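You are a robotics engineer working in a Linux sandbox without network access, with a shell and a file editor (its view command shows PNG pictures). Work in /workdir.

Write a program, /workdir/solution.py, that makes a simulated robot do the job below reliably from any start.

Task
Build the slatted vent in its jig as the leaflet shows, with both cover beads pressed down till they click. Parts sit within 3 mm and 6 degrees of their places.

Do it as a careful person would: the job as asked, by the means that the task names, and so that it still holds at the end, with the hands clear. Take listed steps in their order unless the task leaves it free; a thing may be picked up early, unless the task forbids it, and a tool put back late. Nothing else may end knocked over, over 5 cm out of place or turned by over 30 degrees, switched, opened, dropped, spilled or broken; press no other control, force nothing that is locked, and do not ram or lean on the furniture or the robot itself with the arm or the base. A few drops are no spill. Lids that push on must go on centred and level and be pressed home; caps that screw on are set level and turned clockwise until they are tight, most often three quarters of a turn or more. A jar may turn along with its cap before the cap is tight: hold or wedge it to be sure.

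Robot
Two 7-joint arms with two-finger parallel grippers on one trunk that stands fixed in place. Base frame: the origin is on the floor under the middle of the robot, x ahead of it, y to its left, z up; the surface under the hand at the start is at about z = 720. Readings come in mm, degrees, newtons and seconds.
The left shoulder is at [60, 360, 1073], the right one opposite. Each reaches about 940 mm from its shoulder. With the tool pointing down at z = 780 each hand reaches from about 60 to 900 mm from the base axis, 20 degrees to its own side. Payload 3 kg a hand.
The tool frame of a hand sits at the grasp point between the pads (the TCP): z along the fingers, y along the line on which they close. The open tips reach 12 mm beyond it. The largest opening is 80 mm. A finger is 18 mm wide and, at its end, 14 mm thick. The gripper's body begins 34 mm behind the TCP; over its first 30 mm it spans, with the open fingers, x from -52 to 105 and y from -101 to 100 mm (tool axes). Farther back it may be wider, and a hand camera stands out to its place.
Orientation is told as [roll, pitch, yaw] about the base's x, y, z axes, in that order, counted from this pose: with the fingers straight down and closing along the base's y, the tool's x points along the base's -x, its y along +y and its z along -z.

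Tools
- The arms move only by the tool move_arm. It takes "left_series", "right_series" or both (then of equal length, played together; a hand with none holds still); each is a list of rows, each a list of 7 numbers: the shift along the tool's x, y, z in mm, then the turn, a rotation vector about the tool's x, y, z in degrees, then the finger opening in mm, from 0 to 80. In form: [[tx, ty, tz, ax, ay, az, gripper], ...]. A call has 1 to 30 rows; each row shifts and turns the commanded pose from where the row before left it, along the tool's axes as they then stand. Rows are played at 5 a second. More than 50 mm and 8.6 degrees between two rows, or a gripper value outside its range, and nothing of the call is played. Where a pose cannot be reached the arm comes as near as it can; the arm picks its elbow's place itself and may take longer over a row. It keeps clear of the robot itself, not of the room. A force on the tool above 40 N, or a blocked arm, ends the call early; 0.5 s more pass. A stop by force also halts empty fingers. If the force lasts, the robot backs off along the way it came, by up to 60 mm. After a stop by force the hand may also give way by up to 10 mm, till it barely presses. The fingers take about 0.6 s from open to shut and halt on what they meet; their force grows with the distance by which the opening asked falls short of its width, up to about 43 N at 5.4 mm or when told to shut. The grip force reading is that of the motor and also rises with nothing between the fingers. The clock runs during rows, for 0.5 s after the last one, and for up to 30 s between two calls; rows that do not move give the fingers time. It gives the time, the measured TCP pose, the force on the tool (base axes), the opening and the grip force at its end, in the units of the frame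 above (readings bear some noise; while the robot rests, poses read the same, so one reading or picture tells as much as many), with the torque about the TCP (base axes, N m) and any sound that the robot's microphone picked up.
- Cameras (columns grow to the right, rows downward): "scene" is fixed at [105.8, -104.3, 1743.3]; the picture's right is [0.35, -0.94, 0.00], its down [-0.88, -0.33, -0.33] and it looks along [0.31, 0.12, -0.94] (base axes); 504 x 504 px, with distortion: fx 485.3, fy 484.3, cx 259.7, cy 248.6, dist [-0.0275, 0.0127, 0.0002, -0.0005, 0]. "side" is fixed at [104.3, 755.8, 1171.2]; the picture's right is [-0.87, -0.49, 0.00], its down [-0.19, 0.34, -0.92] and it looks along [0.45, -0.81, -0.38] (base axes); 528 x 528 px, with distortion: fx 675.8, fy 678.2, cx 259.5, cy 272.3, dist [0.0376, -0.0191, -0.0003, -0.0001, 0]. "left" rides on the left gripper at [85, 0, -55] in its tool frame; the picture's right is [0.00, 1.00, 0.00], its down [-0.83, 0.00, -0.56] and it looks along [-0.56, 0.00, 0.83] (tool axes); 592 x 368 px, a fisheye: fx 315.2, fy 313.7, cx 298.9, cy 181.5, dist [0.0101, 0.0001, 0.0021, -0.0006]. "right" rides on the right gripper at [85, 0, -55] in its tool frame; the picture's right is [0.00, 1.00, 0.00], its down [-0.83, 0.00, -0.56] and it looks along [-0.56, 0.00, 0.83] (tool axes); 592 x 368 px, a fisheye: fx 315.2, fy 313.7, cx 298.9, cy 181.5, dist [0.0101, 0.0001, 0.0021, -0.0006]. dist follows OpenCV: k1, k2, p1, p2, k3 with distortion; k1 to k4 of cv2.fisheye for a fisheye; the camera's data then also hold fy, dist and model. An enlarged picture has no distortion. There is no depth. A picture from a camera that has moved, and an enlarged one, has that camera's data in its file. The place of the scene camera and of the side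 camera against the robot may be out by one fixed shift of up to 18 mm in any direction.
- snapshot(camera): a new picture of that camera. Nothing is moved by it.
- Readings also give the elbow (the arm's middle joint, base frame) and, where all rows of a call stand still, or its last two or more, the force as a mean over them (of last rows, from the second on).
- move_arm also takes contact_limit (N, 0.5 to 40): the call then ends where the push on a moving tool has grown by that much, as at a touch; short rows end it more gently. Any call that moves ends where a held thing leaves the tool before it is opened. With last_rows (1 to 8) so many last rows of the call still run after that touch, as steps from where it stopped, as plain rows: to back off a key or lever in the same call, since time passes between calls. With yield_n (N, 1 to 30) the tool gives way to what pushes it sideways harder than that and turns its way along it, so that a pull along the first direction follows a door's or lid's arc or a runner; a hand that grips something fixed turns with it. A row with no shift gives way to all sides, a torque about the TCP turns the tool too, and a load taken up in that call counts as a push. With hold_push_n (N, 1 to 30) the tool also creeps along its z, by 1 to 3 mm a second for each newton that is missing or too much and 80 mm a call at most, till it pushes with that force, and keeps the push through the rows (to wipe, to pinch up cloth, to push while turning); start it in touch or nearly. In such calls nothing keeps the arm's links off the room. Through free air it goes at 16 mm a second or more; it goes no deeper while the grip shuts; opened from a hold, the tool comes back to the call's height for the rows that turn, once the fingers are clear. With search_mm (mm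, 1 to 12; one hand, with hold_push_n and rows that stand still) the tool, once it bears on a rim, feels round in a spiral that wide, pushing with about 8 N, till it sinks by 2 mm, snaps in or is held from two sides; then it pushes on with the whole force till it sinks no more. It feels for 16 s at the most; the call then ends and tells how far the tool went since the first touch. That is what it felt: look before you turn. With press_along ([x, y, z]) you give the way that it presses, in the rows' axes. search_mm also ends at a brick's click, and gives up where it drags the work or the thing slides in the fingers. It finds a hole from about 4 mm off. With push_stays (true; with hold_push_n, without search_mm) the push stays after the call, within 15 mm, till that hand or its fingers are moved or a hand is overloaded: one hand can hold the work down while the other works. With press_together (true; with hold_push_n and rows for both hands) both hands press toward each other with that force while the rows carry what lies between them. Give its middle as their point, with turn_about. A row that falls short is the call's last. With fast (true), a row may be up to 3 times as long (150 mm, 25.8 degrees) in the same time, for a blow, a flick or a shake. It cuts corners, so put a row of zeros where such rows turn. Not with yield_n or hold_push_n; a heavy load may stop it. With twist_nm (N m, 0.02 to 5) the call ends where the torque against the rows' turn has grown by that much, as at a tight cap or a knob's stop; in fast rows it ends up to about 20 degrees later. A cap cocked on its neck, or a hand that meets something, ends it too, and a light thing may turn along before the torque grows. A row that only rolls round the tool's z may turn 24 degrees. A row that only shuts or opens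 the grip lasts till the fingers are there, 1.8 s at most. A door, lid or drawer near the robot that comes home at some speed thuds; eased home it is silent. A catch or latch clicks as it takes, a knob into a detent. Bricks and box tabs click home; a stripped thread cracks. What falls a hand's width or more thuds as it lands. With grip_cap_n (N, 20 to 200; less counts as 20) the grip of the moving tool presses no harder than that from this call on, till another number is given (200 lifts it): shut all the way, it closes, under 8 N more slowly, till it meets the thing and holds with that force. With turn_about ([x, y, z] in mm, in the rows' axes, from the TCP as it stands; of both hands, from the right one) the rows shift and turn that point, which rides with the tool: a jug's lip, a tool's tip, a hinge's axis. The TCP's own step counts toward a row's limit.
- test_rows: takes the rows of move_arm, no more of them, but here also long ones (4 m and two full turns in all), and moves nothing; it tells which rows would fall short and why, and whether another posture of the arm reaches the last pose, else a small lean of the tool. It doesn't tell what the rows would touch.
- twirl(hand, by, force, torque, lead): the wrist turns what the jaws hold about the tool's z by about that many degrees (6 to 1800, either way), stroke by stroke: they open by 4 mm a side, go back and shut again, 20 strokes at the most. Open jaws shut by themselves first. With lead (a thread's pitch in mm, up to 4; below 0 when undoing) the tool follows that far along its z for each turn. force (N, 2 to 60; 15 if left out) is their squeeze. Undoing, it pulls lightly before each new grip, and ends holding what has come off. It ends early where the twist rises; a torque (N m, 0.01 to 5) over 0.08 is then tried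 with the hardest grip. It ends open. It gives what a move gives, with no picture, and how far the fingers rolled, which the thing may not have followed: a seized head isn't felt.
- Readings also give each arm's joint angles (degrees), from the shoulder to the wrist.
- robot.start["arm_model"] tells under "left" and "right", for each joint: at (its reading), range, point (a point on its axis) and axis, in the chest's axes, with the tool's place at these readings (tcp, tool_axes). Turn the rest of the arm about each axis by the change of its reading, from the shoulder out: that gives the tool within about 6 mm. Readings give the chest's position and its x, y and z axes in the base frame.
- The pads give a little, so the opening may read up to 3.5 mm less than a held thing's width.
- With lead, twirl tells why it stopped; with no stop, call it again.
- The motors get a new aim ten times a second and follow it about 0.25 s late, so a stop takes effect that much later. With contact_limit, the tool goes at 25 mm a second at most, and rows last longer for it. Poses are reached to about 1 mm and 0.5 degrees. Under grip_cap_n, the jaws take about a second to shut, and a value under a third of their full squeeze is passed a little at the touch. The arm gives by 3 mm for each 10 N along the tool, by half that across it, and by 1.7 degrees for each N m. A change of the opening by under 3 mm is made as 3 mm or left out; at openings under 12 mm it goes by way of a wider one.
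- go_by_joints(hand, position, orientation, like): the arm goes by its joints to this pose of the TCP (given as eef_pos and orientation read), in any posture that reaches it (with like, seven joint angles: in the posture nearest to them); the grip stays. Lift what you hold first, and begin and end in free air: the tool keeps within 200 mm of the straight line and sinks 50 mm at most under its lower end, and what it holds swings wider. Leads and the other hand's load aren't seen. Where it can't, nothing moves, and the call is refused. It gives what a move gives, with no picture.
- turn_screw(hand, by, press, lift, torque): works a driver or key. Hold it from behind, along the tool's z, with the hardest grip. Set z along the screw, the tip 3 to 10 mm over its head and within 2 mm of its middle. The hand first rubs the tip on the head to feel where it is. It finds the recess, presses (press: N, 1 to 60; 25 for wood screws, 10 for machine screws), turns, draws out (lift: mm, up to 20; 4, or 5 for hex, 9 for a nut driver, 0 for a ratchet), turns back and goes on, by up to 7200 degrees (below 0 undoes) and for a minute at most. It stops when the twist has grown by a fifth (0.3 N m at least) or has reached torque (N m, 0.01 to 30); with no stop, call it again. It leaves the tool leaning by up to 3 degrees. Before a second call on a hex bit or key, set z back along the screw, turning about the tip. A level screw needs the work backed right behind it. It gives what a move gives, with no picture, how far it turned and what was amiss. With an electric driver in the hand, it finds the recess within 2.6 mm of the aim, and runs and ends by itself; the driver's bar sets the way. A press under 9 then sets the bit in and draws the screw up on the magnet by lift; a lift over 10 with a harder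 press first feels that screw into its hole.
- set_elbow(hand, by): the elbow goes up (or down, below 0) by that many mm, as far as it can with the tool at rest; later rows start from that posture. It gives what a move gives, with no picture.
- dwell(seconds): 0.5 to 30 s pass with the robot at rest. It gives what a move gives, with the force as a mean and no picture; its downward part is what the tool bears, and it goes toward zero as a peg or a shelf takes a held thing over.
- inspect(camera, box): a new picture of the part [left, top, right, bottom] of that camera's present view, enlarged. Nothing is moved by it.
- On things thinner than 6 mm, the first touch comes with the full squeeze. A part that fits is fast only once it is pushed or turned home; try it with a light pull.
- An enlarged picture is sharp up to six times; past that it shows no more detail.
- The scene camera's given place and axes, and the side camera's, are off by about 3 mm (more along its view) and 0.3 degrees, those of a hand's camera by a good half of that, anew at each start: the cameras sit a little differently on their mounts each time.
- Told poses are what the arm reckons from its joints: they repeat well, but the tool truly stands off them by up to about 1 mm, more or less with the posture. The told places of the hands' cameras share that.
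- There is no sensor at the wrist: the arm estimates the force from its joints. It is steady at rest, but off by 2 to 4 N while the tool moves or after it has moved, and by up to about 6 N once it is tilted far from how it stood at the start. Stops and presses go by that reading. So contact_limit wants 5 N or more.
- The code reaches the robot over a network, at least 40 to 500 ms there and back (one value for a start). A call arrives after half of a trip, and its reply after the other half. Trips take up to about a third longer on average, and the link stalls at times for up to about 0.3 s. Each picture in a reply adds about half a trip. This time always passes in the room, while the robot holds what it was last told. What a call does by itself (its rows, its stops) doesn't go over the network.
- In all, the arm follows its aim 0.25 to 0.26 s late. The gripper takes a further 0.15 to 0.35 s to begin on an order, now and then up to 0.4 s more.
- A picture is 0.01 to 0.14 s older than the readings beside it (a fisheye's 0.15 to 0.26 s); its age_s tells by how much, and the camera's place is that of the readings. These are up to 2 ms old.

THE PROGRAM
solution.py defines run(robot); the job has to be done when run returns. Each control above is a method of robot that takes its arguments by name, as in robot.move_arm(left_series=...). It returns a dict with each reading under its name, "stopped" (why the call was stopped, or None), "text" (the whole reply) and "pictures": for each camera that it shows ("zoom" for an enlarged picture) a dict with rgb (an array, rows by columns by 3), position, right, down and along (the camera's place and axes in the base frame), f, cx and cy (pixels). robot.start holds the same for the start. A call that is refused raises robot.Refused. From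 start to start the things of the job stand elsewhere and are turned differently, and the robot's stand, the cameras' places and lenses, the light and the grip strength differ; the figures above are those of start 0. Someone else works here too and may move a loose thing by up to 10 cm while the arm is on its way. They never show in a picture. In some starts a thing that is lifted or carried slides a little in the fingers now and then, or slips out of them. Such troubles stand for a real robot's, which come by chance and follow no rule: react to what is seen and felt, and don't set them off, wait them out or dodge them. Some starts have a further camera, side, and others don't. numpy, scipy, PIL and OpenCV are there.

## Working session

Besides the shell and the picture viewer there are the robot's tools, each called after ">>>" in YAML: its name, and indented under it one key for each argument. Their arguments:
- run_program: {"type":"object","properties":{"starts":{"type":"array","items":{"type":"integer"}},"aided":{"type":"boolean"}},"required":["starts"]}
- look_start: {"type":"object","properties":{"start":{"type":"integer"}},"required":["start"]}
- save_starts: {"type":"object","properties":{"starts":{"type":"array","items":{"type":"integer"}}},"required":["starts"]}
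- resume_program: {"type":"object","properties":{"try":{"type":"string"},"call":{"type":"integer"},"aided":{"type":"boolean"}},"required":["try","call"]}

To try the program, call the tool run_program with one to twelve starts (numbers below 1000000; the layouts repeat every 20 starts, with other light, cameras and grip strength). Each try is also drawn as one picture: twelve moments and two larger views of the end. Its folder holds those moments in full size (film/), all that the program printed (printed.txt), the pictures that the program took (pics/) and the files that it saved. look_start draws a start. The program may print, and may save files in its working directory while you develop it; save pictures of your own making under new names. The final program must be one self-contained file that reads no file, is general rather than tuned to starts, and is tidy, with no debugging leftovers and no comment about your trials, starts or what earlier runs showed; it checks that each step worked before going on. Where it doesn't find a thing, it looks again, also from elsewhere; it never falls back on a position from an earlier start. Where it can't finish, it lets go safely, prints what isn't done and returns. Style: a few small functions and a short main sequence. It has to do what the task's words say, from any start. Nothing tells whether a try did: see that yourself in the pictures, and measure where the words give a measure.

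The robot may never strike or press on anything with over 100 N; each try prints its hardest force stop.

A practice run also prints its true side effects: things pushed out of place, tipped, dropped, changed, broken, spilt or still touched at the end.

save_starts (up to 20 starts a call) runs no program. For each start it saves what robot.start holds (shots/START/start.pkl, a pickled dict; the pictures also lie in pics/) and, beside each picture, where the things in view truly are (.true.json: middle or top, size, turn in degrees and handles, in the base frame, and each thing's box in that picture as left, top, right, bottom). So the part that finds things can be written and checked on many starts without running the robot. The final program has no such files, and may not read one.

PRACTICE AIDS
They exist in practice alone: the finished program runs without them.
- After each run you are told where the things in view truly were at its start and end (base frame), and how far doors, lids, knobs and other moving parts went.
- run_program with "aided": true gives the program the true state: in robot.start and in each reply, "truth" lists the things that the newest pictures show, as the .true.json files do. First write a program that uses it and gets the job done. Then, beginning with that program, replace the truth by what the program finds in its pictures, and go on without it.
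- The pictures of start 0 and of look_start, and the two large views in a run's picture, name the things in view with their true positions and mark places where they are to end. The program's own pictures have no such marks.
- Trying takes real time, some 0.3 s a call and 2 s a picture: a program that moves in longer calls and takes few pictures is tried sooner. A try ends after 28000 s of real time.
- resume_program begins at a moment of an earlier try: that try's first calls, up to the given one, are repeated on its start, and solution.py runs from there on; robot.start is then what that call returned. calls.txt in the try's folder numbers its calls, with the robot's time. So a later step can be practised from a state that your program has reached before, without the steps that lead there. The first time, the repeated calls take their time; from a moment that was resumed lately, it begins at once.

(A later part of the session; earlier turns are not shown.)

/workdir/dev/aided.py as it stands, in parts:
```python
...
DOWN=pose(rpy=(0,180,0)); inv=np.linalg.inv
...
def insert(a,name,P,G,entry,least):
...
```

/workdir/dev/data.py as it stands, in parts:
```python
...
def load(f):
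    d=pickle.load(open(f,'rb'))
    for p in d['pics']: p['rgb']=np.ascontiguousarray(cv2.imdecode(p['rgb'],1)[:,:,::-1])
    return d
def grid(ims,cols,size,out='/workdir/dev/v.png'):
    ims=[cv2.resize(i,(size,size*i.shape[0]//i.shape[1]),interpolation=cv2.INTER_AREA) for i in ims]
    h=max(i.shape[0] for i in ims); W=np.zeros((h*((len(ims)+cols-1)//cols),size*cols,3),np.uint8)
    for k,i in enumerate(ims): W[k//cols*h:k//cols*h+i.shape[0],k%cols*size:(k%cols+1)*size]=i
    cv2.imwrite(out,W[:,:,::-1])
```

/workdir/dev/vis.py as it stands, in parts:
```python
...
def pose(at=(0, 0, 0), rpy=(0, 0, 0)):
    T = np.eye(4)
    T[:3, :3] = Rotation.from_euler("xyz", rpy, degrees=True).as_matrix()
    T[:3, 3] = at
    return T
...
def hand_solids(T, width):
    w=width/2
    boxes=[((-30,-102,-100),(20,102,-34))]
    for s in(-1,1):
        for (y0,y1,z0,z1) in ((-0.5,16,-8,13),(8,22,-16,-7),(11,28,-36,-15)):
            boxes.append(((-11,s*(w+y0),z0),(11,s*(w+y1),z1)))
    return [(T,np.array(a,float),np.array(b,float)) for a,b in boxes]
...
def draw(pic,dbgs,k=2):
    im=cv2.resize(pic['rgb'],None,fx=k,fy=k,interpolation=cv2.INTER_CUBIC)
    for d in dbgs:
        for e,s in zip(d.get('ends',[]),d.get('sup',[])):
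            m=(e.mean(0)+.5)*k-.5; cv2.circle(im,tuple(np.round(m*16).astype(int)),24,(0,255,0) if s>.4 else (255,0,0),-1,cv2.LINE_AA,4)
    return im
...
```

View /workdir/dev/v.png

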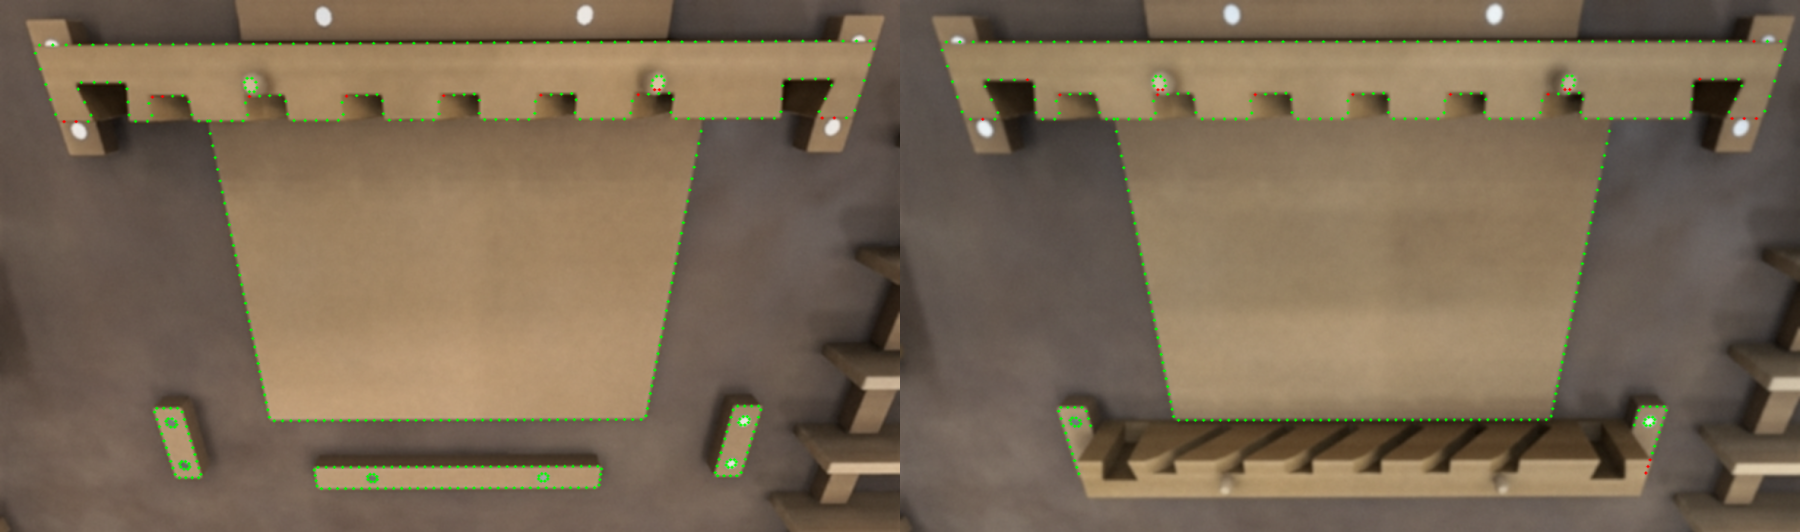

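```bash
cd /workdir; ls; ls dev; ls runs | tail -30; cat dev/vis.py
```

```text
__pycache__
dev
pics
runs
shots
solution.py
start0
aided.py
base.py
data.py
m1.py
m2.py
m3.py
m4.py
mont.py
rect.py
scenes0.png
scenes1.png
t1.py
truth.py
v.png
v2.png
v3.png
v4.png
vis.py
002_start4
003_start4
004_start4
005_start4
006_start4
007_start3
008_start3
009_start0
009_start1
009_start2
009_start4
009_start5
009_start6
import cv2
import numpy as np
from numpy.linalg import inv, norm
from scipy.spatial.transform import Rotation

def pose(at=(0, 0, 0), rpy=(0, 0, 0)):
    T = np.eye(4)
    T[:3, :3] = Rotation.from_euler("xyz", rpy, degrees=True).as_matrix()
    T[:3, 3] = at
    return T
def apply(T, points):
    return np.asarray(points, float) @ T[:3, :3].T + T[:3, 3]
def turn_of(T):
    return Rotation.from_matrix(T[:3, :3]).as_rotvec(degrees=True)
DOWN = pose(rpy=(0, 180, 0))

def outline(corners, z=0.0, closed=True, longest=4.0):
    corners = np.array([(*c, z)[:3] for c in corners], float)
    pieces = []
    for a, b in zip(corners, np.roll(corners, -1, 0) if closed else corners[1:]):
        cuts = np.linspace(a, b, int(np.ceil(norm(b - a) / longest)) + 1)
        pieces += zip(cuts, cuts[1:])
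    return np.array(pieces)
def oblong(x0, x1, y0, y1, z=0.0, longest=4.0):
    return outline([(x0, y0), (x1, y0), (x1, y1), (x0, y1)], z, True, longest)
def ring(x, y, radius, z=0.0):
    angles = np.arange(8) * np.pi / 4
    return outline(zip(x + 1.04*radius * np.cos(angles), y + 1.04*radius * np.sin(angles)), z)
SLOTS = np.arange(6) * 30 - 88.6
def stile_edges():
    socket = lambda x: [(x + 5.6, 10), (x + 7.9, -0.5), (x - 7.9, -0.5), (x - 5.6, 10)]
    mouth = lambda x: [(x + 6.3, 10), (x + 6.3, 3), (x - 6.3, 3.5), (x - 6.3, 10)]
    rim = [(-125, 10), (-125, -10), (125, -10), (125, 10)] + socket(108)
    rim += [c for x in SLOTS[::-1] for c in mouth(x)] + socket(-108)
    return np.vstack([outline(rim), ring(-60, 0, 1.9, 8), ring(60, 0, 1.9, 8)])
def rail_edges():
    end = np.array([(64.5, -9), (64.5, -5), (75, -7.5), (75, 7.5), (64.5, 5), (64.5, 9)])
    return outline(np.vstack([end, -end]))
STILE=stile_edges(); RAIL=rail_edges(); SLAT=oblong(-71.5,71.5,-3,3)
BEAD=np.vstack([oblong(-125,125,-11,11),ring(-60,0,3.6),ring(60,0,3.6)])
FAR=pose((75,0,36),(0,0,90)); NEAR=pose((-75,0,36),(0,0,90))
NEAR_STILE=apply(NEAR,STILE*[1,-1,1])
FENCE=np.vstack([oblong(85.6,98.6,-70,70,12),ring(92,-42,2.5,12.3),ring(92,42,2.5,12.3)]+[np.vstack([oblong(52.4,91.6,s*126,s*138.6,12),ring(60,s*132.3,2.5,12.3),ring(84,s*132.3,2.5,12.3)]) for s in(-1,1)])
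PLATE=oblong(-64,64,-89.5,89.5,4)
JIG=np.vstack([NEAR_STILE,FENCE,PLATE])

def project(pic, points):
    local = (points - pic["position"]) @ np.array([pic["right"], pic["down"], pic["along"]]).T
    return local[..., :2] / np.maximum(local[..., 2:], 1.0) * pic["f"] + [pic["cx"], pic["cy"]]
def tones(pic):
    if 'tones' not in pic: pic['tones']=cv2.GaussianBlur(np.log(pic["rgb"].astype(np.float32) + 25), (0, 0), 0.8)
    return pic['tones']
def sample(image, uv):
    return cv2.remap(image, uv.astype(np.float32), None, cv2.INTER_LINEAR, borderMode=cv2.BORDER_REPLICATE)
def hand_solids(T, width):
    w=width/2
    boxes=[((-30,-102,-100),(20,102,-34))]
    for s in(-1,1):
        for (y0,y1,z0,z1) in ((-0.5,16,-8,13),(8,22,-16,-7),(11,28,-36,-15)):
            boxes.append(((-11,s*(w+y0),z0),(11,s*(w+y1),z1)))
    return [(T,np.array(a,float),np.array(b,float)) for a,b in boxes]
def in_view(pic, points, solids):
    uv = project(pic, points)
    seen = ((uv > 4) & (uv < np.array(pic["rgb"].shape[1::-1]) - 5)).all(-1)
    for T, corner, opposite in solids:
        eye = apply(inv(T), pic["position"])
        ray = apply(inv(T), points) - eye + 1e-9
        a, b = (corner - eye) / ray, (opposite - eye) / ray
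        seen &= np.minimum(a, b).max(-1) > np.minimum(np.maximum(a, b).min(-1), 0.995)
    return seen
def edges_near(pic, ends, reach):
    along = ends[:, 1] - ends[:, 0]
    normal = along[:, ::-1] * [1, -1] / (norm(along, axis=1, keepdims=True)+1e-9)
    offsets = np.arange(-reach, reach + 0.1, 0.5)
    spots = ends[:, None, 0] + along[:, None] * np.linspace(0.1, 0.9, 7)[:, None]
    uv = spots[:, :, None] + normal[:, None, None] * offsets[:, None]
    profile = sample(tones(pic), uv.reshape(-1, len(offsets), 2)).reshape(len(ends), 7, -1, 3).mean(1)
    slope = norm(profile[:, 3:] - profile[:, :-3], axis=2) / 1.5
    before, here, after = slope[:, :-2], slope[:, 1:-1], slope[:, 2:]
    peak = (here > before) & (here >= after)
    where = offsets[1:-4] + 0.75 + 0.25 * (before - after) / np.minimum(before - 2 * here + after, -1e-9)
    return normal, np.where(peak, where, 0), peak * here ** 2 / (here ** 2 + G0 ** 2)
G0=0.02
def fit(pic, model, T, slack, solids=(), blurs=(2.0, 1.0, 0.5, 0.25), dbg=None):
    slack = np.array(slack, float)
    shift = np.zeros(6)
    place = lambda s: T @ pose(s[:3], s[3:])
    for blur in blurs:
        middles = apply(place(shift), model.mean(1))
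        seen = in_view(pic, middles, solids)
        if seen.sum() < 8:
            return T, 0.0
        pieces = model[seen]
        ends = project(pic, apply(place(shift), pieces))
        spread = np.maximum(blur * pic["f"] / norm(middles[seen] - pic["position"], axis=1), 0.8)[:, None]
        normal, where, strength = edges_near(pic, ends, np.ceil(3 * spread.max()) + 2)
        across = lambda s: ((project(pic, apply(place(s), pieces)) - ends).mean(1) * normal).sum(1)
        J = np.stack([(across(shift + 0.01 * e) - across(shift)) / 0.01 for e in np.eye(6)], 1) / spread
        for _ in range(6):
            miss = (where - across(shift)[:, None]) / spread
            match = strength * np.exp(-miss ** 2 / 2)
            share = match / (match.sum(1, keepdims=True) + 0.15)
            shift += np.linalg.solve(J.T * share.sum(1) @ J + np.diag(slack ** -2),
                                     J.T @ (share * miss).sum(1) - shift / slack ** 2)
    run = np.abs(pieces[:, 1] - pieces[:, 0])
    middle = pieces.mean(1)-model.mean((0,1))
    side = np.where(run[:, 0] > 5 * run[:, 1], middle[:, 1] > 0, 2 + (middle[:, 0] > 0))
    sup=match.max(1)
    if dbg is not None: dbg.update(pieces=pieces,ends=ends,sup=sup,side=side,res=(share*miss*spread).sum(1)/(share.sum(1)+1e-9),normal=normal,seen=seen,mm=norm(middles[seen] - pic["position"], axis=1)/pic['f'])
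    return place(shift), np.array([sup[side == s].mean() if (side==s).any() else np.nan for s in range(4)])
def draw(pic,dbgs,k=2):
    im=cv2.resize(pic['rgb'],None,fx=k,fy=k,interpolation=cv2.INTER_CUBIC)
    for d in dbgs:
        for e,s in zip(d.get('ends',[]),d.get('sup',[])):
            m=(e.mean(0)+.5)*k-.5; cv2.circle(im,tuple(np.round(m*16).astype(int)),24,(0,255,0) if s>.4 else (255,0,0),-1,cv2.LINE_AA,4)
    return im
def vec(T): return np.r_[T[:3,3],turn_of(T)]
```

```bash
cd /workdir; cat dev/aided.py; cat dev/data.py; cat dev/t1.py; cat dev/rect.py
```

```text
import numpy as np, cv2, pickle, os
from scipy.spatial.transform import Rotation as Rot
R0 = np.diag([-1.0, 1.0, -1.0])
def pose(p=(0,0,0), rpy=(0,0,0)):
    T=np.eye(4); T[:3,:3]=Rot.from_euler('xyz',rpy,degrees=True).as_matrix(); T[:3,3]=p; return T
DOWN=pose(rpy=(0,180,0)); inv=np.linalg.inv
def rv(T): return Rot.from_matrix(T[:3,:3]).as_rotvec(degrees=True)
def up(T,d): return pose((0,0,d))@T
class Lost(Exception): pass
class Arm:
    def __init__(s, robot, hand):
        s.robot,s.hand=robot,hand; s.read(robot.start); s.g=80
    def read(s,r):
        s.r=r; s.T=pose(r[s.hand+'_eef_pos'],r[s.hand+'_orientation'])@DOWN; s.w=r[s.hand+'_gripper_width']; s.f=np.array(r[s.hand+'_ft_force'])
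        for l in r['text'].split('\n'):
            if not l.startswith(('time','left','right','chest','stopped')): print('   TEXT',l,[k for k in r if not k.startswith(('left','right','chest'))])
    def go(s,*Ts,g=None,step=40,still=0,**kw):
        if g is not None: s.g=g
        rows=[]; A=s.T
        for T in Ts:
            D=inv(A)@T; w=rv(D); n=int(max(1,np.ceil(np.linalg.norm(D[:3,3])/step),np.ceil(np.linalg.norm(w)/8)))
            for i in range(n): rows.append([*Rot.from_rotvec(w*i/n,degrees=True).inv().apply(D[:3,3]/n),*(w/n),s.g])
            A=T
        rows+=[[0,0,0,0,0,0,s.g]]*still
        for i in range(0,len(rows),30):
            r=s.robot.move_arm(**{s.hand+'_series':np.array(rows[i:i+30],float).tolist()},**kw); s.read(r)
            if r['stopped']:
                if 'contact_limit' not in kw or 'left the tool' in r['stopped']: print('   STOP',r['stopped'][:90],np.round(s.T[:3,3]),r['time'])
                if 'left the tool' in r['stopped']: raise Lost()
                return r['stopped']
    def settle(s,T,tol=.5,half=70,n=5):
        for i in range(n):
            D=inv(s.T)@T; k=1 if i==0 else .6; M=np.eye(4); M[:3,3]=D[:3,3]*k; M[:3,:3]=Rot.from_rotvec(rv(D)*k,degrees=True).as_matrix()
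            s.go(s.T@M); D=inv(T)@s.T
            e=max(np.linalg.norm((D@[x,0,30,1]-[x,0,30,1])[:2]) for x in(-half,half))
            if e<tol: break
        return i,round(float(e),2)
N=[0]
def shot(a,name,boxes=()):
    r=a.robot.snapshot(camera=a.hand); ps=[r['pictures'][a.hand]]; tr=r.get('truth')
    if name.startswith(('survey','down','pressed')): SEEN.extend(x for x in tr if x['name'] in HEIGHT)
    for b in boxes: ps.append(a.robot.inspect(camera=a.hand,box=b)['pictures']['zoom'])
    for p in ps: p['rgb']=cv2.imencode('.png',p['rgb'][:,:,::-1])[1]
    N[0]+=1
    pickle.dump(dict(pics=ps,T=a.T,w=a.w,hand=a.hand,truth=tr),open(f'd{N[0]:03d}_{name}.pkl','wb'))
    return tr
WIDE=[116,0,476,360]
def things(tr,name): return [t for t in tr if t['name']==name]
def fmt(t): return f"{t['centre']} yaw {t['yaw']} tilt {t['tilt']} z {t['foot_top_z']}"
def nearest(tr,name,p): return min(things(tr,name),key=lambda t:np.linalg.norm(np.array(t['centre'])-p))
def wrap(a,c,m=180): return (a-c+m/2)%m-m/2+c
def carry(a,name,t,yaw0,depth,width,off,then):
    for k in range(4):
        try:
            G=pick(a,name,t,yaw0,depth,width,off); then(G); return
        except Lost:
            a.go(a.T,still=3); shot(a,'lost'); a.go(up(a.T,50),g=40); tr=shot(a,'lost',[WIDE])
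            tr=tr+a.robot.snapshot(camera='scene')['truth']
            known=[np.array(x['centre']) for x in SEEN if x['name']==name and np.linalg.norm(np.array(x['centre'])-t['centre'])>3]
            c=[x for x in things(tr,name) if all(np.linalg.norm(np.array(x['centre'])-q)>4 for q in known)]
            if not c: print('LOST unseen'); raise
            t=min(c,key=lambda x:np.linalg.norm(np.array(x['centre'])-a.T[:3,3])); print('LOST',name,fmt(t))
            if t['tilt']>3: raise
SEEN=[]
def pick(a,name,t,yaw0,depth,width,off):
    for k in range(4):
        yaw=wrap(t['yaw']+off,yaw0); top=t['foot_top_z'][0]+HEIGHT[name]
        P=pose([*t['centre'][:2],top],(0,0,yaw))
        a.go(up(a.T,max(0,880-a.T[2,3])),up(P,100)@DOWN,up(P,70)@DOWN,g=width+12)
        t2=nearest(shot(a,'hover_'+name.split()[-1],[WIDE]),name,t['centre'])
        if np.linalg.norm(np.array(t2['centre'])-t['centre'])<1.5: break
        print('   MOVED',name,fmt(t),'->',fmt(t2)); t=t2
    a.go(up(P,20)@DOWN); a.go(up(P,-depth)@DOWN,step=10,contact_limit=10); a.go(a.T,g=0,still=2)
    t2=nearest(shot(a,'grip_'+name.split()[-1]),name,t['centre'])
    if a.w<width-3: print('  EMPTY',name,a.w,fmt(t),'->',fmt(t2)); raise Lost()
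    if np.linalg.norm(np.array(t2['centre'])-t['centre'])>2.5: print('  MOVEDGRIP',name,fmt(t),'->',fmt(t2)); t=t2
    G=inv(pose([*t['centre'][:2],top],(0,0,yaw)))@a.T; G[1,3]=0; G[:3,:3]=DOWN[:3,:3]
    a.go(up(a.T,75),step=25)
    return G
HEIGHT={'far vent stile':36,'dovetailed rail':35.5,'vent slat':35,'walnut cover bead':9}
def report(a,name,tag,P):
    t=nearest(shot(a,tag+'_'+name.split()[-1],[WIDE]),name,(P@[0,0,-HEIGHT[name]/2,1])[:3])
    d=np.array(t['centre'])-(P@[0,0,-HEIGHT[name]/2+4*(name[0]=='f'),1])[:3]
    print('  ',tag,name.split()[-1],np.round(d,0),'yaw',t['yaw'],'tilt',t['tilt'],'OFF' if np.abs(d).max()>2 else ''); return t
def insert(a,name,P,G,entry,least):
    a.go(up(a.T,max(0,860-a.T[2,3])),up(P,entry+40)@G,up(P,entry+5)@G); a.go(up(P,entry+5)@G)
    report(a,name,'held',inv(G@inv(a.T)))
    for d in [(0,0),(0,.6),(0,-.6),(.7,0),(-.7,0),(0,1.2),(0,-1.2),(.8,.8),(-.8,.8),(.8,-.8),(-.8,-.8)]:
        Q=P@pose((*d,0))
        e=a.settle(up(Q,entry+1.5)@G); a.go(up(Q,-1)@G,step=3,contact_limit=7)
        left=(a.T@inv(G))[2,3]-P[2,3]; print('   try',d,e,'left',round(left,1),a.f)
        if left<least: break
    report(a,name,'down',P)
def run(robot):
    np.set_printoptions(precision=2,suppress=True,linewidth=200)
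    L,R=Arm(robot,'left'),Arm(robot,'right')
    PARK={'left':pose((400,480,1000))@DOWN,'right':pose((400,-480,1000))@DOWN}
    for a in (L,R): a.go(PARK[a.hand])
    r=robot.snapshot(camera='scene'); tr=r['truth']; pickle.dump(r,open('scene.pkl','wb'))
    c=min(things(tr,'vent slat'),key=lambda t:t['centre'][0])['centre']; B=np.array([c[0]+115,c[1]-235,737.]); F=pose(B+[-60,0,0])
    try:
        t=things(tr,'far vent stile')[0]; flip=t['yaw']>0
        a=L if t['centre'][1]>-5 else R; y0=-90 if a is L else 90
        a.go(F@pose((0,0,200))@DOWN); shot(a,'survey',[WIDE])
        SEEN.extend(tr)
        def stile(G):
            if flip: a.go(F@pose((0,0,140))@DOWN)
            insert(a,'far vent stile',F@pose((75,0,36),(0,0,y0)),G,12,2)
        carry(a,'far vent stile',t,-y0 if flip else y0,8,20,0,stile)
        a.go(a.T,g=34,still=2); a.go(up(a.T,80))
        if a is L: L.go(PARK['left'])
        for y in (-108,108):
            R.go(F@pose((0,0,200))@DOWN); shot(R,'survey',[WIDE]); R.go(PARK['right'])
            tr=robot.snapshot(camera='scene')['truth']
            t=max([t for t in things(tr,'dovetailed rail') if t['centre'][1]<B[1]-130],key=lambda t:t['centre'][1])
            carry(R,'dovetailed rail',t,0,0,18,90,lambda G:insert(R,'dovetailed rail',F@pose((0,y,35.5)),G,36,3))
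            R.go(R.T,g=30,still=2); R.go(up(R.T,80))
        R.go(PARK['right'])
        def slat(G):
            tip=F@pose((0,y+.5,36),(30,0,0))
            P=tip@pose((0,0,35+5))
            L.go(up(P,40)@G,P@G); report(L,'vent slat','held',inv(G@inv(L.T)))
            for d in (0,.7,-.7,1.4,-1.4):
                e=L.settle(tip@pose((d,0,35+3.5))@G,tol=.7); L.go(tip@pose((d,0,35-10))@G,step=2,contact_limit=6)
                deep=35-(inv(tip)@L.T@inv(G))[2,3]
                if d or deep<7: print('   try',d,e,'deep',round(deep,1),L.f)
                if deep>4: break
        for k,y in enumerate([-28.6,-58.6,-88.6,61.4,31.4,1.4]):
            t=dict(centre=(B+[-115+42*k,235,17]).tolist(),yaw=0,tilt=0,foot_top_z=[737,772])
            carry(L,'vent slat',t,-90,-2,6,90,slat)
            L.go(L.T,g=20,still=3); L.go(L.T@pose((0,0,-15)),up(L.T@pose((0,0,-15)),30)); report(L,'vent slat','down',F@pose((0,y+13.6,19.6),(40,0,0))@pose((0,0,17.5)))
        L.go(F@pose((0,0,180))@DOWN); shot(L,'survey',[WIDE]); L.go(PARK['left'])
        for x,y in ((75,-258),(-75,-305)):
            t=dict(centre=(B+[-20,y,16]).tolist(),yaw=0,tilt=0,foot_top_z=[749,758])
            P=F@pose((x,0,45),(0,0,90))
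            carry(R,'walnut cover bead',t,0,-4.5,22,0,lambda G:insert(R,'walnut cover bead',P,G,8,6))
            R.go(R.T,g=34,still=2); R.go(up(R.T,25)); R.go(R.T,g=0,still=2)
            for u in (-60,60):
                Q=P@pose((u,0,12))@DOWN; R.go(up(Q,12)); R.go(up(Q,-12),step=2,contact_limit=30); print('   press',round(R.T[2,3]-Q[2,3],1),R.f,R.r['stopped']); R.go(up(Q,15))
            R.go(up(R.T,60)); report(R,'walnut cover bead','pressed',P)
        R.go(F@pose((0,0,200))@DOWN); shot(R,'survey',[WIDE]); R.go(PARK['right'])
    except Lost:
        print('gave up')
import pickle,glob,cv2,numpy as np
def load(f):
    d=pickle.load(open(f,'rb'))
    for p in d['pics']: p['rgb']=np.ascontiguousarray(cv2.imdecode(p['rgb'],1)[:,:,::-1])
    return d
def grid(ims,cols,size,out='/workdir/dev/v.png'):
    ims=[cv2.resize(i,(size,size*i.shape[0]//i.shape[1]),interpolation=cv2.INTER_AREA) for i in ims]
    h=max(i.shape[0] for i in ims); W=np.zeros((h*((len(ims)+cols-1)//cols),size*cols,3),np.uint8)
    for k,i in enumerate(ims): W[k//cols*h:k//cols*h+i.shape[0],k%cols*size:(k%cols+1)*size]=i
    cv2.imwrite(out,W[:,:,::-1])
import sys; sys.path.insert(0,'/workdir/dev')
from data import *; from vis import *
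np.set_printoptions(precision=2,suppress=True,linewidth=200)
BO={0:(460,40),1:(510,-10),2:(510,90),4:(510,40),5:(610,-10),6:(460,-10)}
ims=[]
for s,b in BO.items():
    F=pose((b[0]-60,b[1],737))
    for f in sorted(glob.glob(f'/workdir/runs/009_start{s}/d*survey.pkl'))[:2]:
        d=load(f); p=d['pics'][1]; g={}
        sol=hand_solids(d['T'],d['w'])+[(F@NEAR,np.array([-125,-10,-36.]),np.array([125,10,0.]))]
        if 'd001' not in f: sol+=[(F@FAR,np.array([-125,-10,-36.]),np.array([125,10,0.]))]
        T,q=fit(p,JIG,F,[3,3,3,.5,.5,.5],sol,dbg=g)
        print(s,d['hand'],vec(inv(F)@T),q)
        if s in(0,) : ims.append(draw(p,[g])[:700])
grid(ims,2,900)
import numpy as np, cv2, pickle
def load(f): return pickle.load(open(f if f.endswith('.pkl') else f+'.pkl','rb'))
def proj(c,P):
    v=(np.asarray(P,float)-c['position'])@np.stack([c['right'],c['down'],c['along']],1)
    return np.stack([c['cx']+c['f']*v[...,0]/v[...,2], c['cy']+c['f']*v[...,1]/v[...,2]],-1)
def ray(c,u,v):
    d=c['right']*(u-c['cx'])/c['f']+c['down']*(v-c['cy'])/c['f']+c['along']; return d/np.linalg.norm(d)
def hit(c,u,v,axis,val):
    d=ray(c,u,v); return c['position']+d*(val-c['position'][axis])/d[axis]
def tri(obs):
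    A=np.zeros((3,3));b=np.zeros(3)
    for c,u,v in obs:
        d=ray(c,u,v);M=np.eye(3)-np.outer(d,d);A+=M;b+=M@c['position']
    return np.linalg.solve(A,b)
def rect(c,O,U,V,ur,vr,s=8,grid=5,lab=10):
    us=np.arange(ur[0],ur[1],1/s);vs=np.arange(vr[0],vr[1],1/s)
    P=np.array(O,float)+us[None,:,None]*np.array(U,float)+vs[:,None,None]*np.array(V,float)
    q=proj(c,P).astype(np.float32)
    im=cv2.remap(np.ascontiguousarray(c['rgb'][:,:,::-1]),q[...,0],q[...,1],cv2.INTER_CUBIC)
    ov=im.copy()
    for u in np.arange(np.ceil(ur[0]/grid)*grid,ur[1],grid):
        x=int(round((u-ur[0])*s));cv2.line(ov,(x,0),(x,im.shape[0]),(255,255,0),1)
    for v in np.arange(np.ceil(vr[0]/grid)*grid,vr[1],grid):
        y=int(round((v-vr[0])*s));cv2.line(ov,(0,y),(im.shape[1],y),(255,255,0),1)
    im=cv2.addWeighted(im,.75,ov,.25,0)
    for u in np.arange(np.ceil(ur[0]/lab)*lab,ur[1],lab): cv2.putText(im,'%g'%u,(int((u-ur[0])*s),12),0,.4,(0,255,255),1)
    for v in np.arange(np.ceil(vr[0]/lab)*lab,vr[1],lab): cv2.putText(im,'%g'%v,(0,int((v-vr[0])*s)),0,.4,(0,255,255),1)
    return im
```

```bash
cd /workdir/dev; ls ../runs/009_start0; cat > show.py <<'E'
import sys; sys.path.insert(0,'/workdir/dev')
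from data import *
fs=sys.argv[3:]
grid([load(f)['pics'][int(sys.argv[1])]['rgb'] for f in fs],int(sys.argv[2]),1500//int(sys.argv[2]))
E
cd ../runs/009_start0; python ../../dev/show.py -1 3 d001* d002* d004* d005* d007* d009*
```

```text
calls.txt
d001_survey.pkl
d002_hover_stile.pkl
d003_grip_stile.pkl
d004_held_stile.pkl
d005_down_stile.pkl
d006_survey.pkl
d007_hover_rail.pkl
d008_grip_rail.pkl
d009_held_rail.pkl
d010_down_rail.pkl
d011_survey.pkl
d012_hover_rail.pkl
d013_grip_rail.pkl
d014_held_rail.pkl
d015_down_rail.pkl
d016_hover_slat.pkl
d017_grip_slat.pkl
d018_held_slat.pkl
d019_down_slat.pkl
d020_hover_slat.pkl
d021_grip_slat.pkl
d022_held_slat.pkl
d023_down_slat.pkl
d024_hover_slat.pkl
d025_grip_slat.pkl
d026_held_slat.pkl
d027_down_slat.pkl
d028_hover_slat.pkl
d029_grip_slat.pkl
d030_held_slat.pkl
d031_down_slat.pkl
d032_hover_slat.pkl
d033_grip_slat.pkl
d034_held_slat.pkl
d035_down_slat.pkl
d036_hover_slat.pkl
d037_grip_slat.pkl
d038_held_slat.pkl
d039_down_slat.pkl
d040_survey.pkl
d041_hover_bead.pkl
d042_grip_bead.pkl
d043_held_bead.pkl
d044_down_bead.pkl
d045_pressed_bead.pkl
d046_hover_bead.pkl
d047_grip_bead.pkl
d048_held_bead.pkl
d049_down_bead.pkl
d050_pressed_bead.pkl
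d051_survey.pkl
film
film.png
pics
printed.txt
scene.pkl
solution.py
```

View /workdir/dev/v.png

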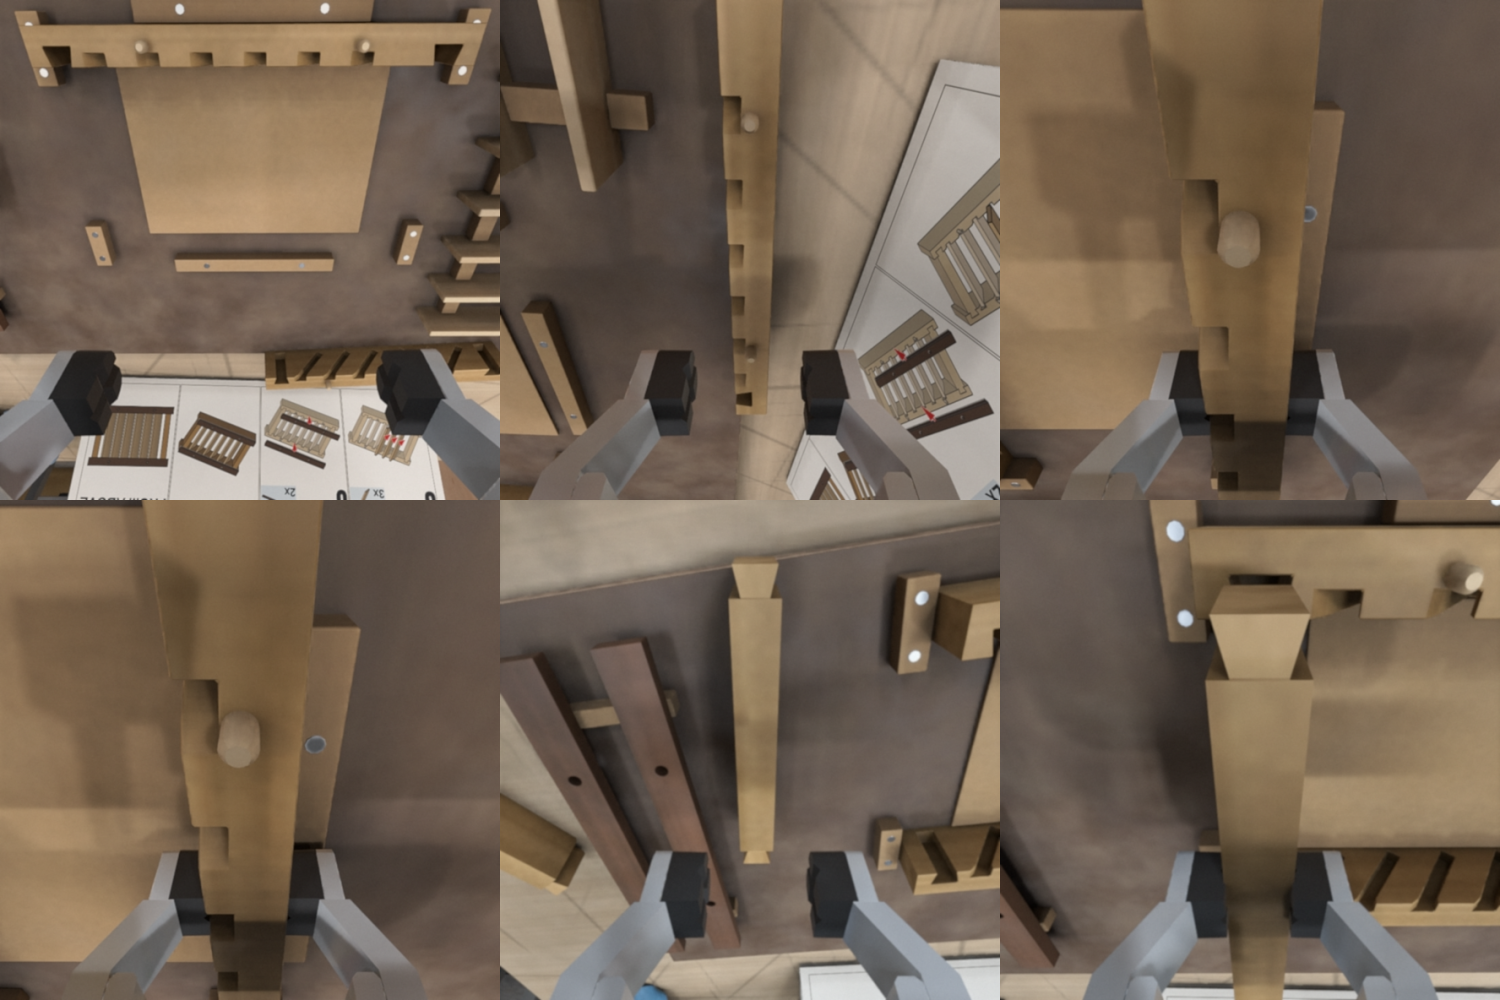

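View /workdir/start0/pics/000_scene.png

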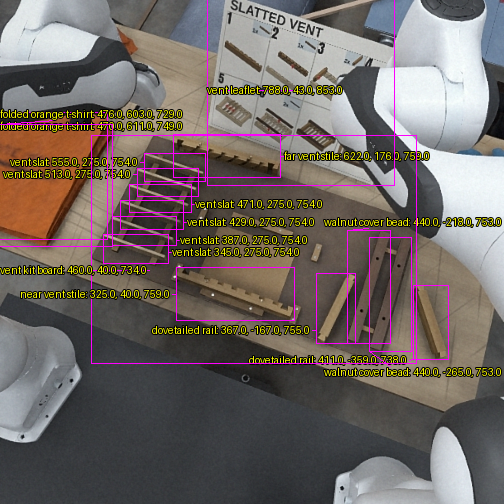

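```bash
cd /workdir/dev; cat > t2.py <<'E'
import sys; sys.path.insert(0,'/workdir/dev')
from data import *; from vis import *
np.set_printoptions(precision=2,suppress=True,linewidth=200)
kind=sys.argv[1]; tag=sys.argv[2]
M=dict(stile=STILE,rail=RAIL,slat=SLAT,bead=BEAD)[kind]
dz=dict(hover=70,held=None)[tag]
depth=dict(stile=8,rail=0,slat=-2,bead=-4.5)[kind]
ims=[]
for s in (0,1,2,4,5,6):
    for f in sorted(glob.glob(f'/workdir/runs/009_start{s}/d*{tag}_{kind}.pkl'))[:2]:
        d=load(f); p=d['pics'][1]; g={}
        best=None
        for yaw in ((0,180) if kind=='stile' else (0,)):
            T0=d['T']@DOWN@pose((0,0,-dz if dz else depth),(0,0,yaw))
            g={}
            T,q=fit(p,M,T0,[3,3,2,.5,.5,1] if dz else [3,1.5,1.5,.3,1,.5],hand_solids(d['T'],d['w']),dbg=g)
            if best is None or np.nanmean(q)>np.nanmean(best[1]): best=(T,q,g,T0,yaw)
        T,q,g,T0,yaw=best
        print(s,d['hand'][0],vec(pose(rpy=(0,0,yaw))@inv(T0)@T@pose(rpy=(0,0,-yaw))),q)
        ims.append(draw(p,[g])[:,300:900])
grid(ims[:6],6,300)
E
python t2.py rail hover; python t2.py rail held
```

```text
0 r [-0.13  0.09  3.66 -0.04  0.64  0.34] [0.98 0.98 0.49 0.96]
0 r [-0.45  0.84  3.68  0.02  0.29  0.67] [0.88 0.92 0.9  0.9 ]
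1 r [-3.12 -0.68  3.44 -0.05  0.73  0.8 ] [0.97 0.97 0.94 0.98]
1 r [-3.14 -0.43  3.54  0.02  0.62 -0.05] [0.95 0.95 0.96 0.83]
2 r [-0.02  2.35  3.82  0.07  0.33  0.26] [0.96 0.96 0.91 0.87]
2 r [-0.16  0.42  1.68  0.01  0.47  0.06] [0.96 0.97 0.88 0.85]
4 r [-0.17  0.65  2.51  0.02  0.34 -0.04] [0.98 0.98 0.94 0.95]
4 r [-0.34 -0.43  1.1  -0.03  0.38 -0.24] [0.97 0.97 0.94 0.92]
5 r [-2.56  3.35  7.7   0.    0.3  -0.2 ] [0.93 0.95 0.95 0.24]
5 r [-0.04  1.39  6.68  0.02  0.18 -0.23] [0.97 0.98 0.95 0.47]
6 r [-1.09  0.68  2.6   0.02  0.1   0.1 ] [0.99 0.99 0.96 0.99]
6 r [ 0.12 -1.33  2.02 -0.   -0.08 -0.12] [0.99 0.99 0.98 0.91]
0 r [-2.39  0.83  2.55 -0.    0.38  0.29] [0.86 0.78 0.43 0.16]
0 r [ 1.07  0.99  1.87 -0.    0.38 -0.07] [0.8  0.9  0.95  nan]
1 r [-2.12 -1.34  3.47 -0.01  0.57  0.47] [0.97 0.85 0.97  nan]
1 r [-2.16 -1.37  1.84 -0.01  2.53  0.49] [0.33 0.86 0.86 0.23]
2 r [-0.65  1.18 -0.58  0.02  0.25  0.27] [0.87 0.9  0.96 0.96]
2 r [ 0.22  0.88 -0.24  0.01  0.01  0.61] [0.8  0.92 0.95 0.96]
4 r [-1.1   0.12  2.82  0.    0.07 -0.03] [0.96 0.91 0.97  nan]
4 r [-1.58  0.36  2.63 -0.    0.03  0.08] [0.82 0.96 0.97  nan]
5 r [-1.13  0.35  5.52  0.01  0.44 -0.18] [0.97 0.91 0.97  nan]
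5 r [-2.13  0.38  4.7   0.    0.02  0.2 ] [0.95 0.94 0.97  nan]
6 r [-0.04 -0.12  1.01  0.   -0.21 -0.05] [0.97 0.89 0.96 0.78]
6 r [ 0.03 -0.23  1.5  -0.01 -0.12  0.33] [0.91 0.96 0.97  nan]
```

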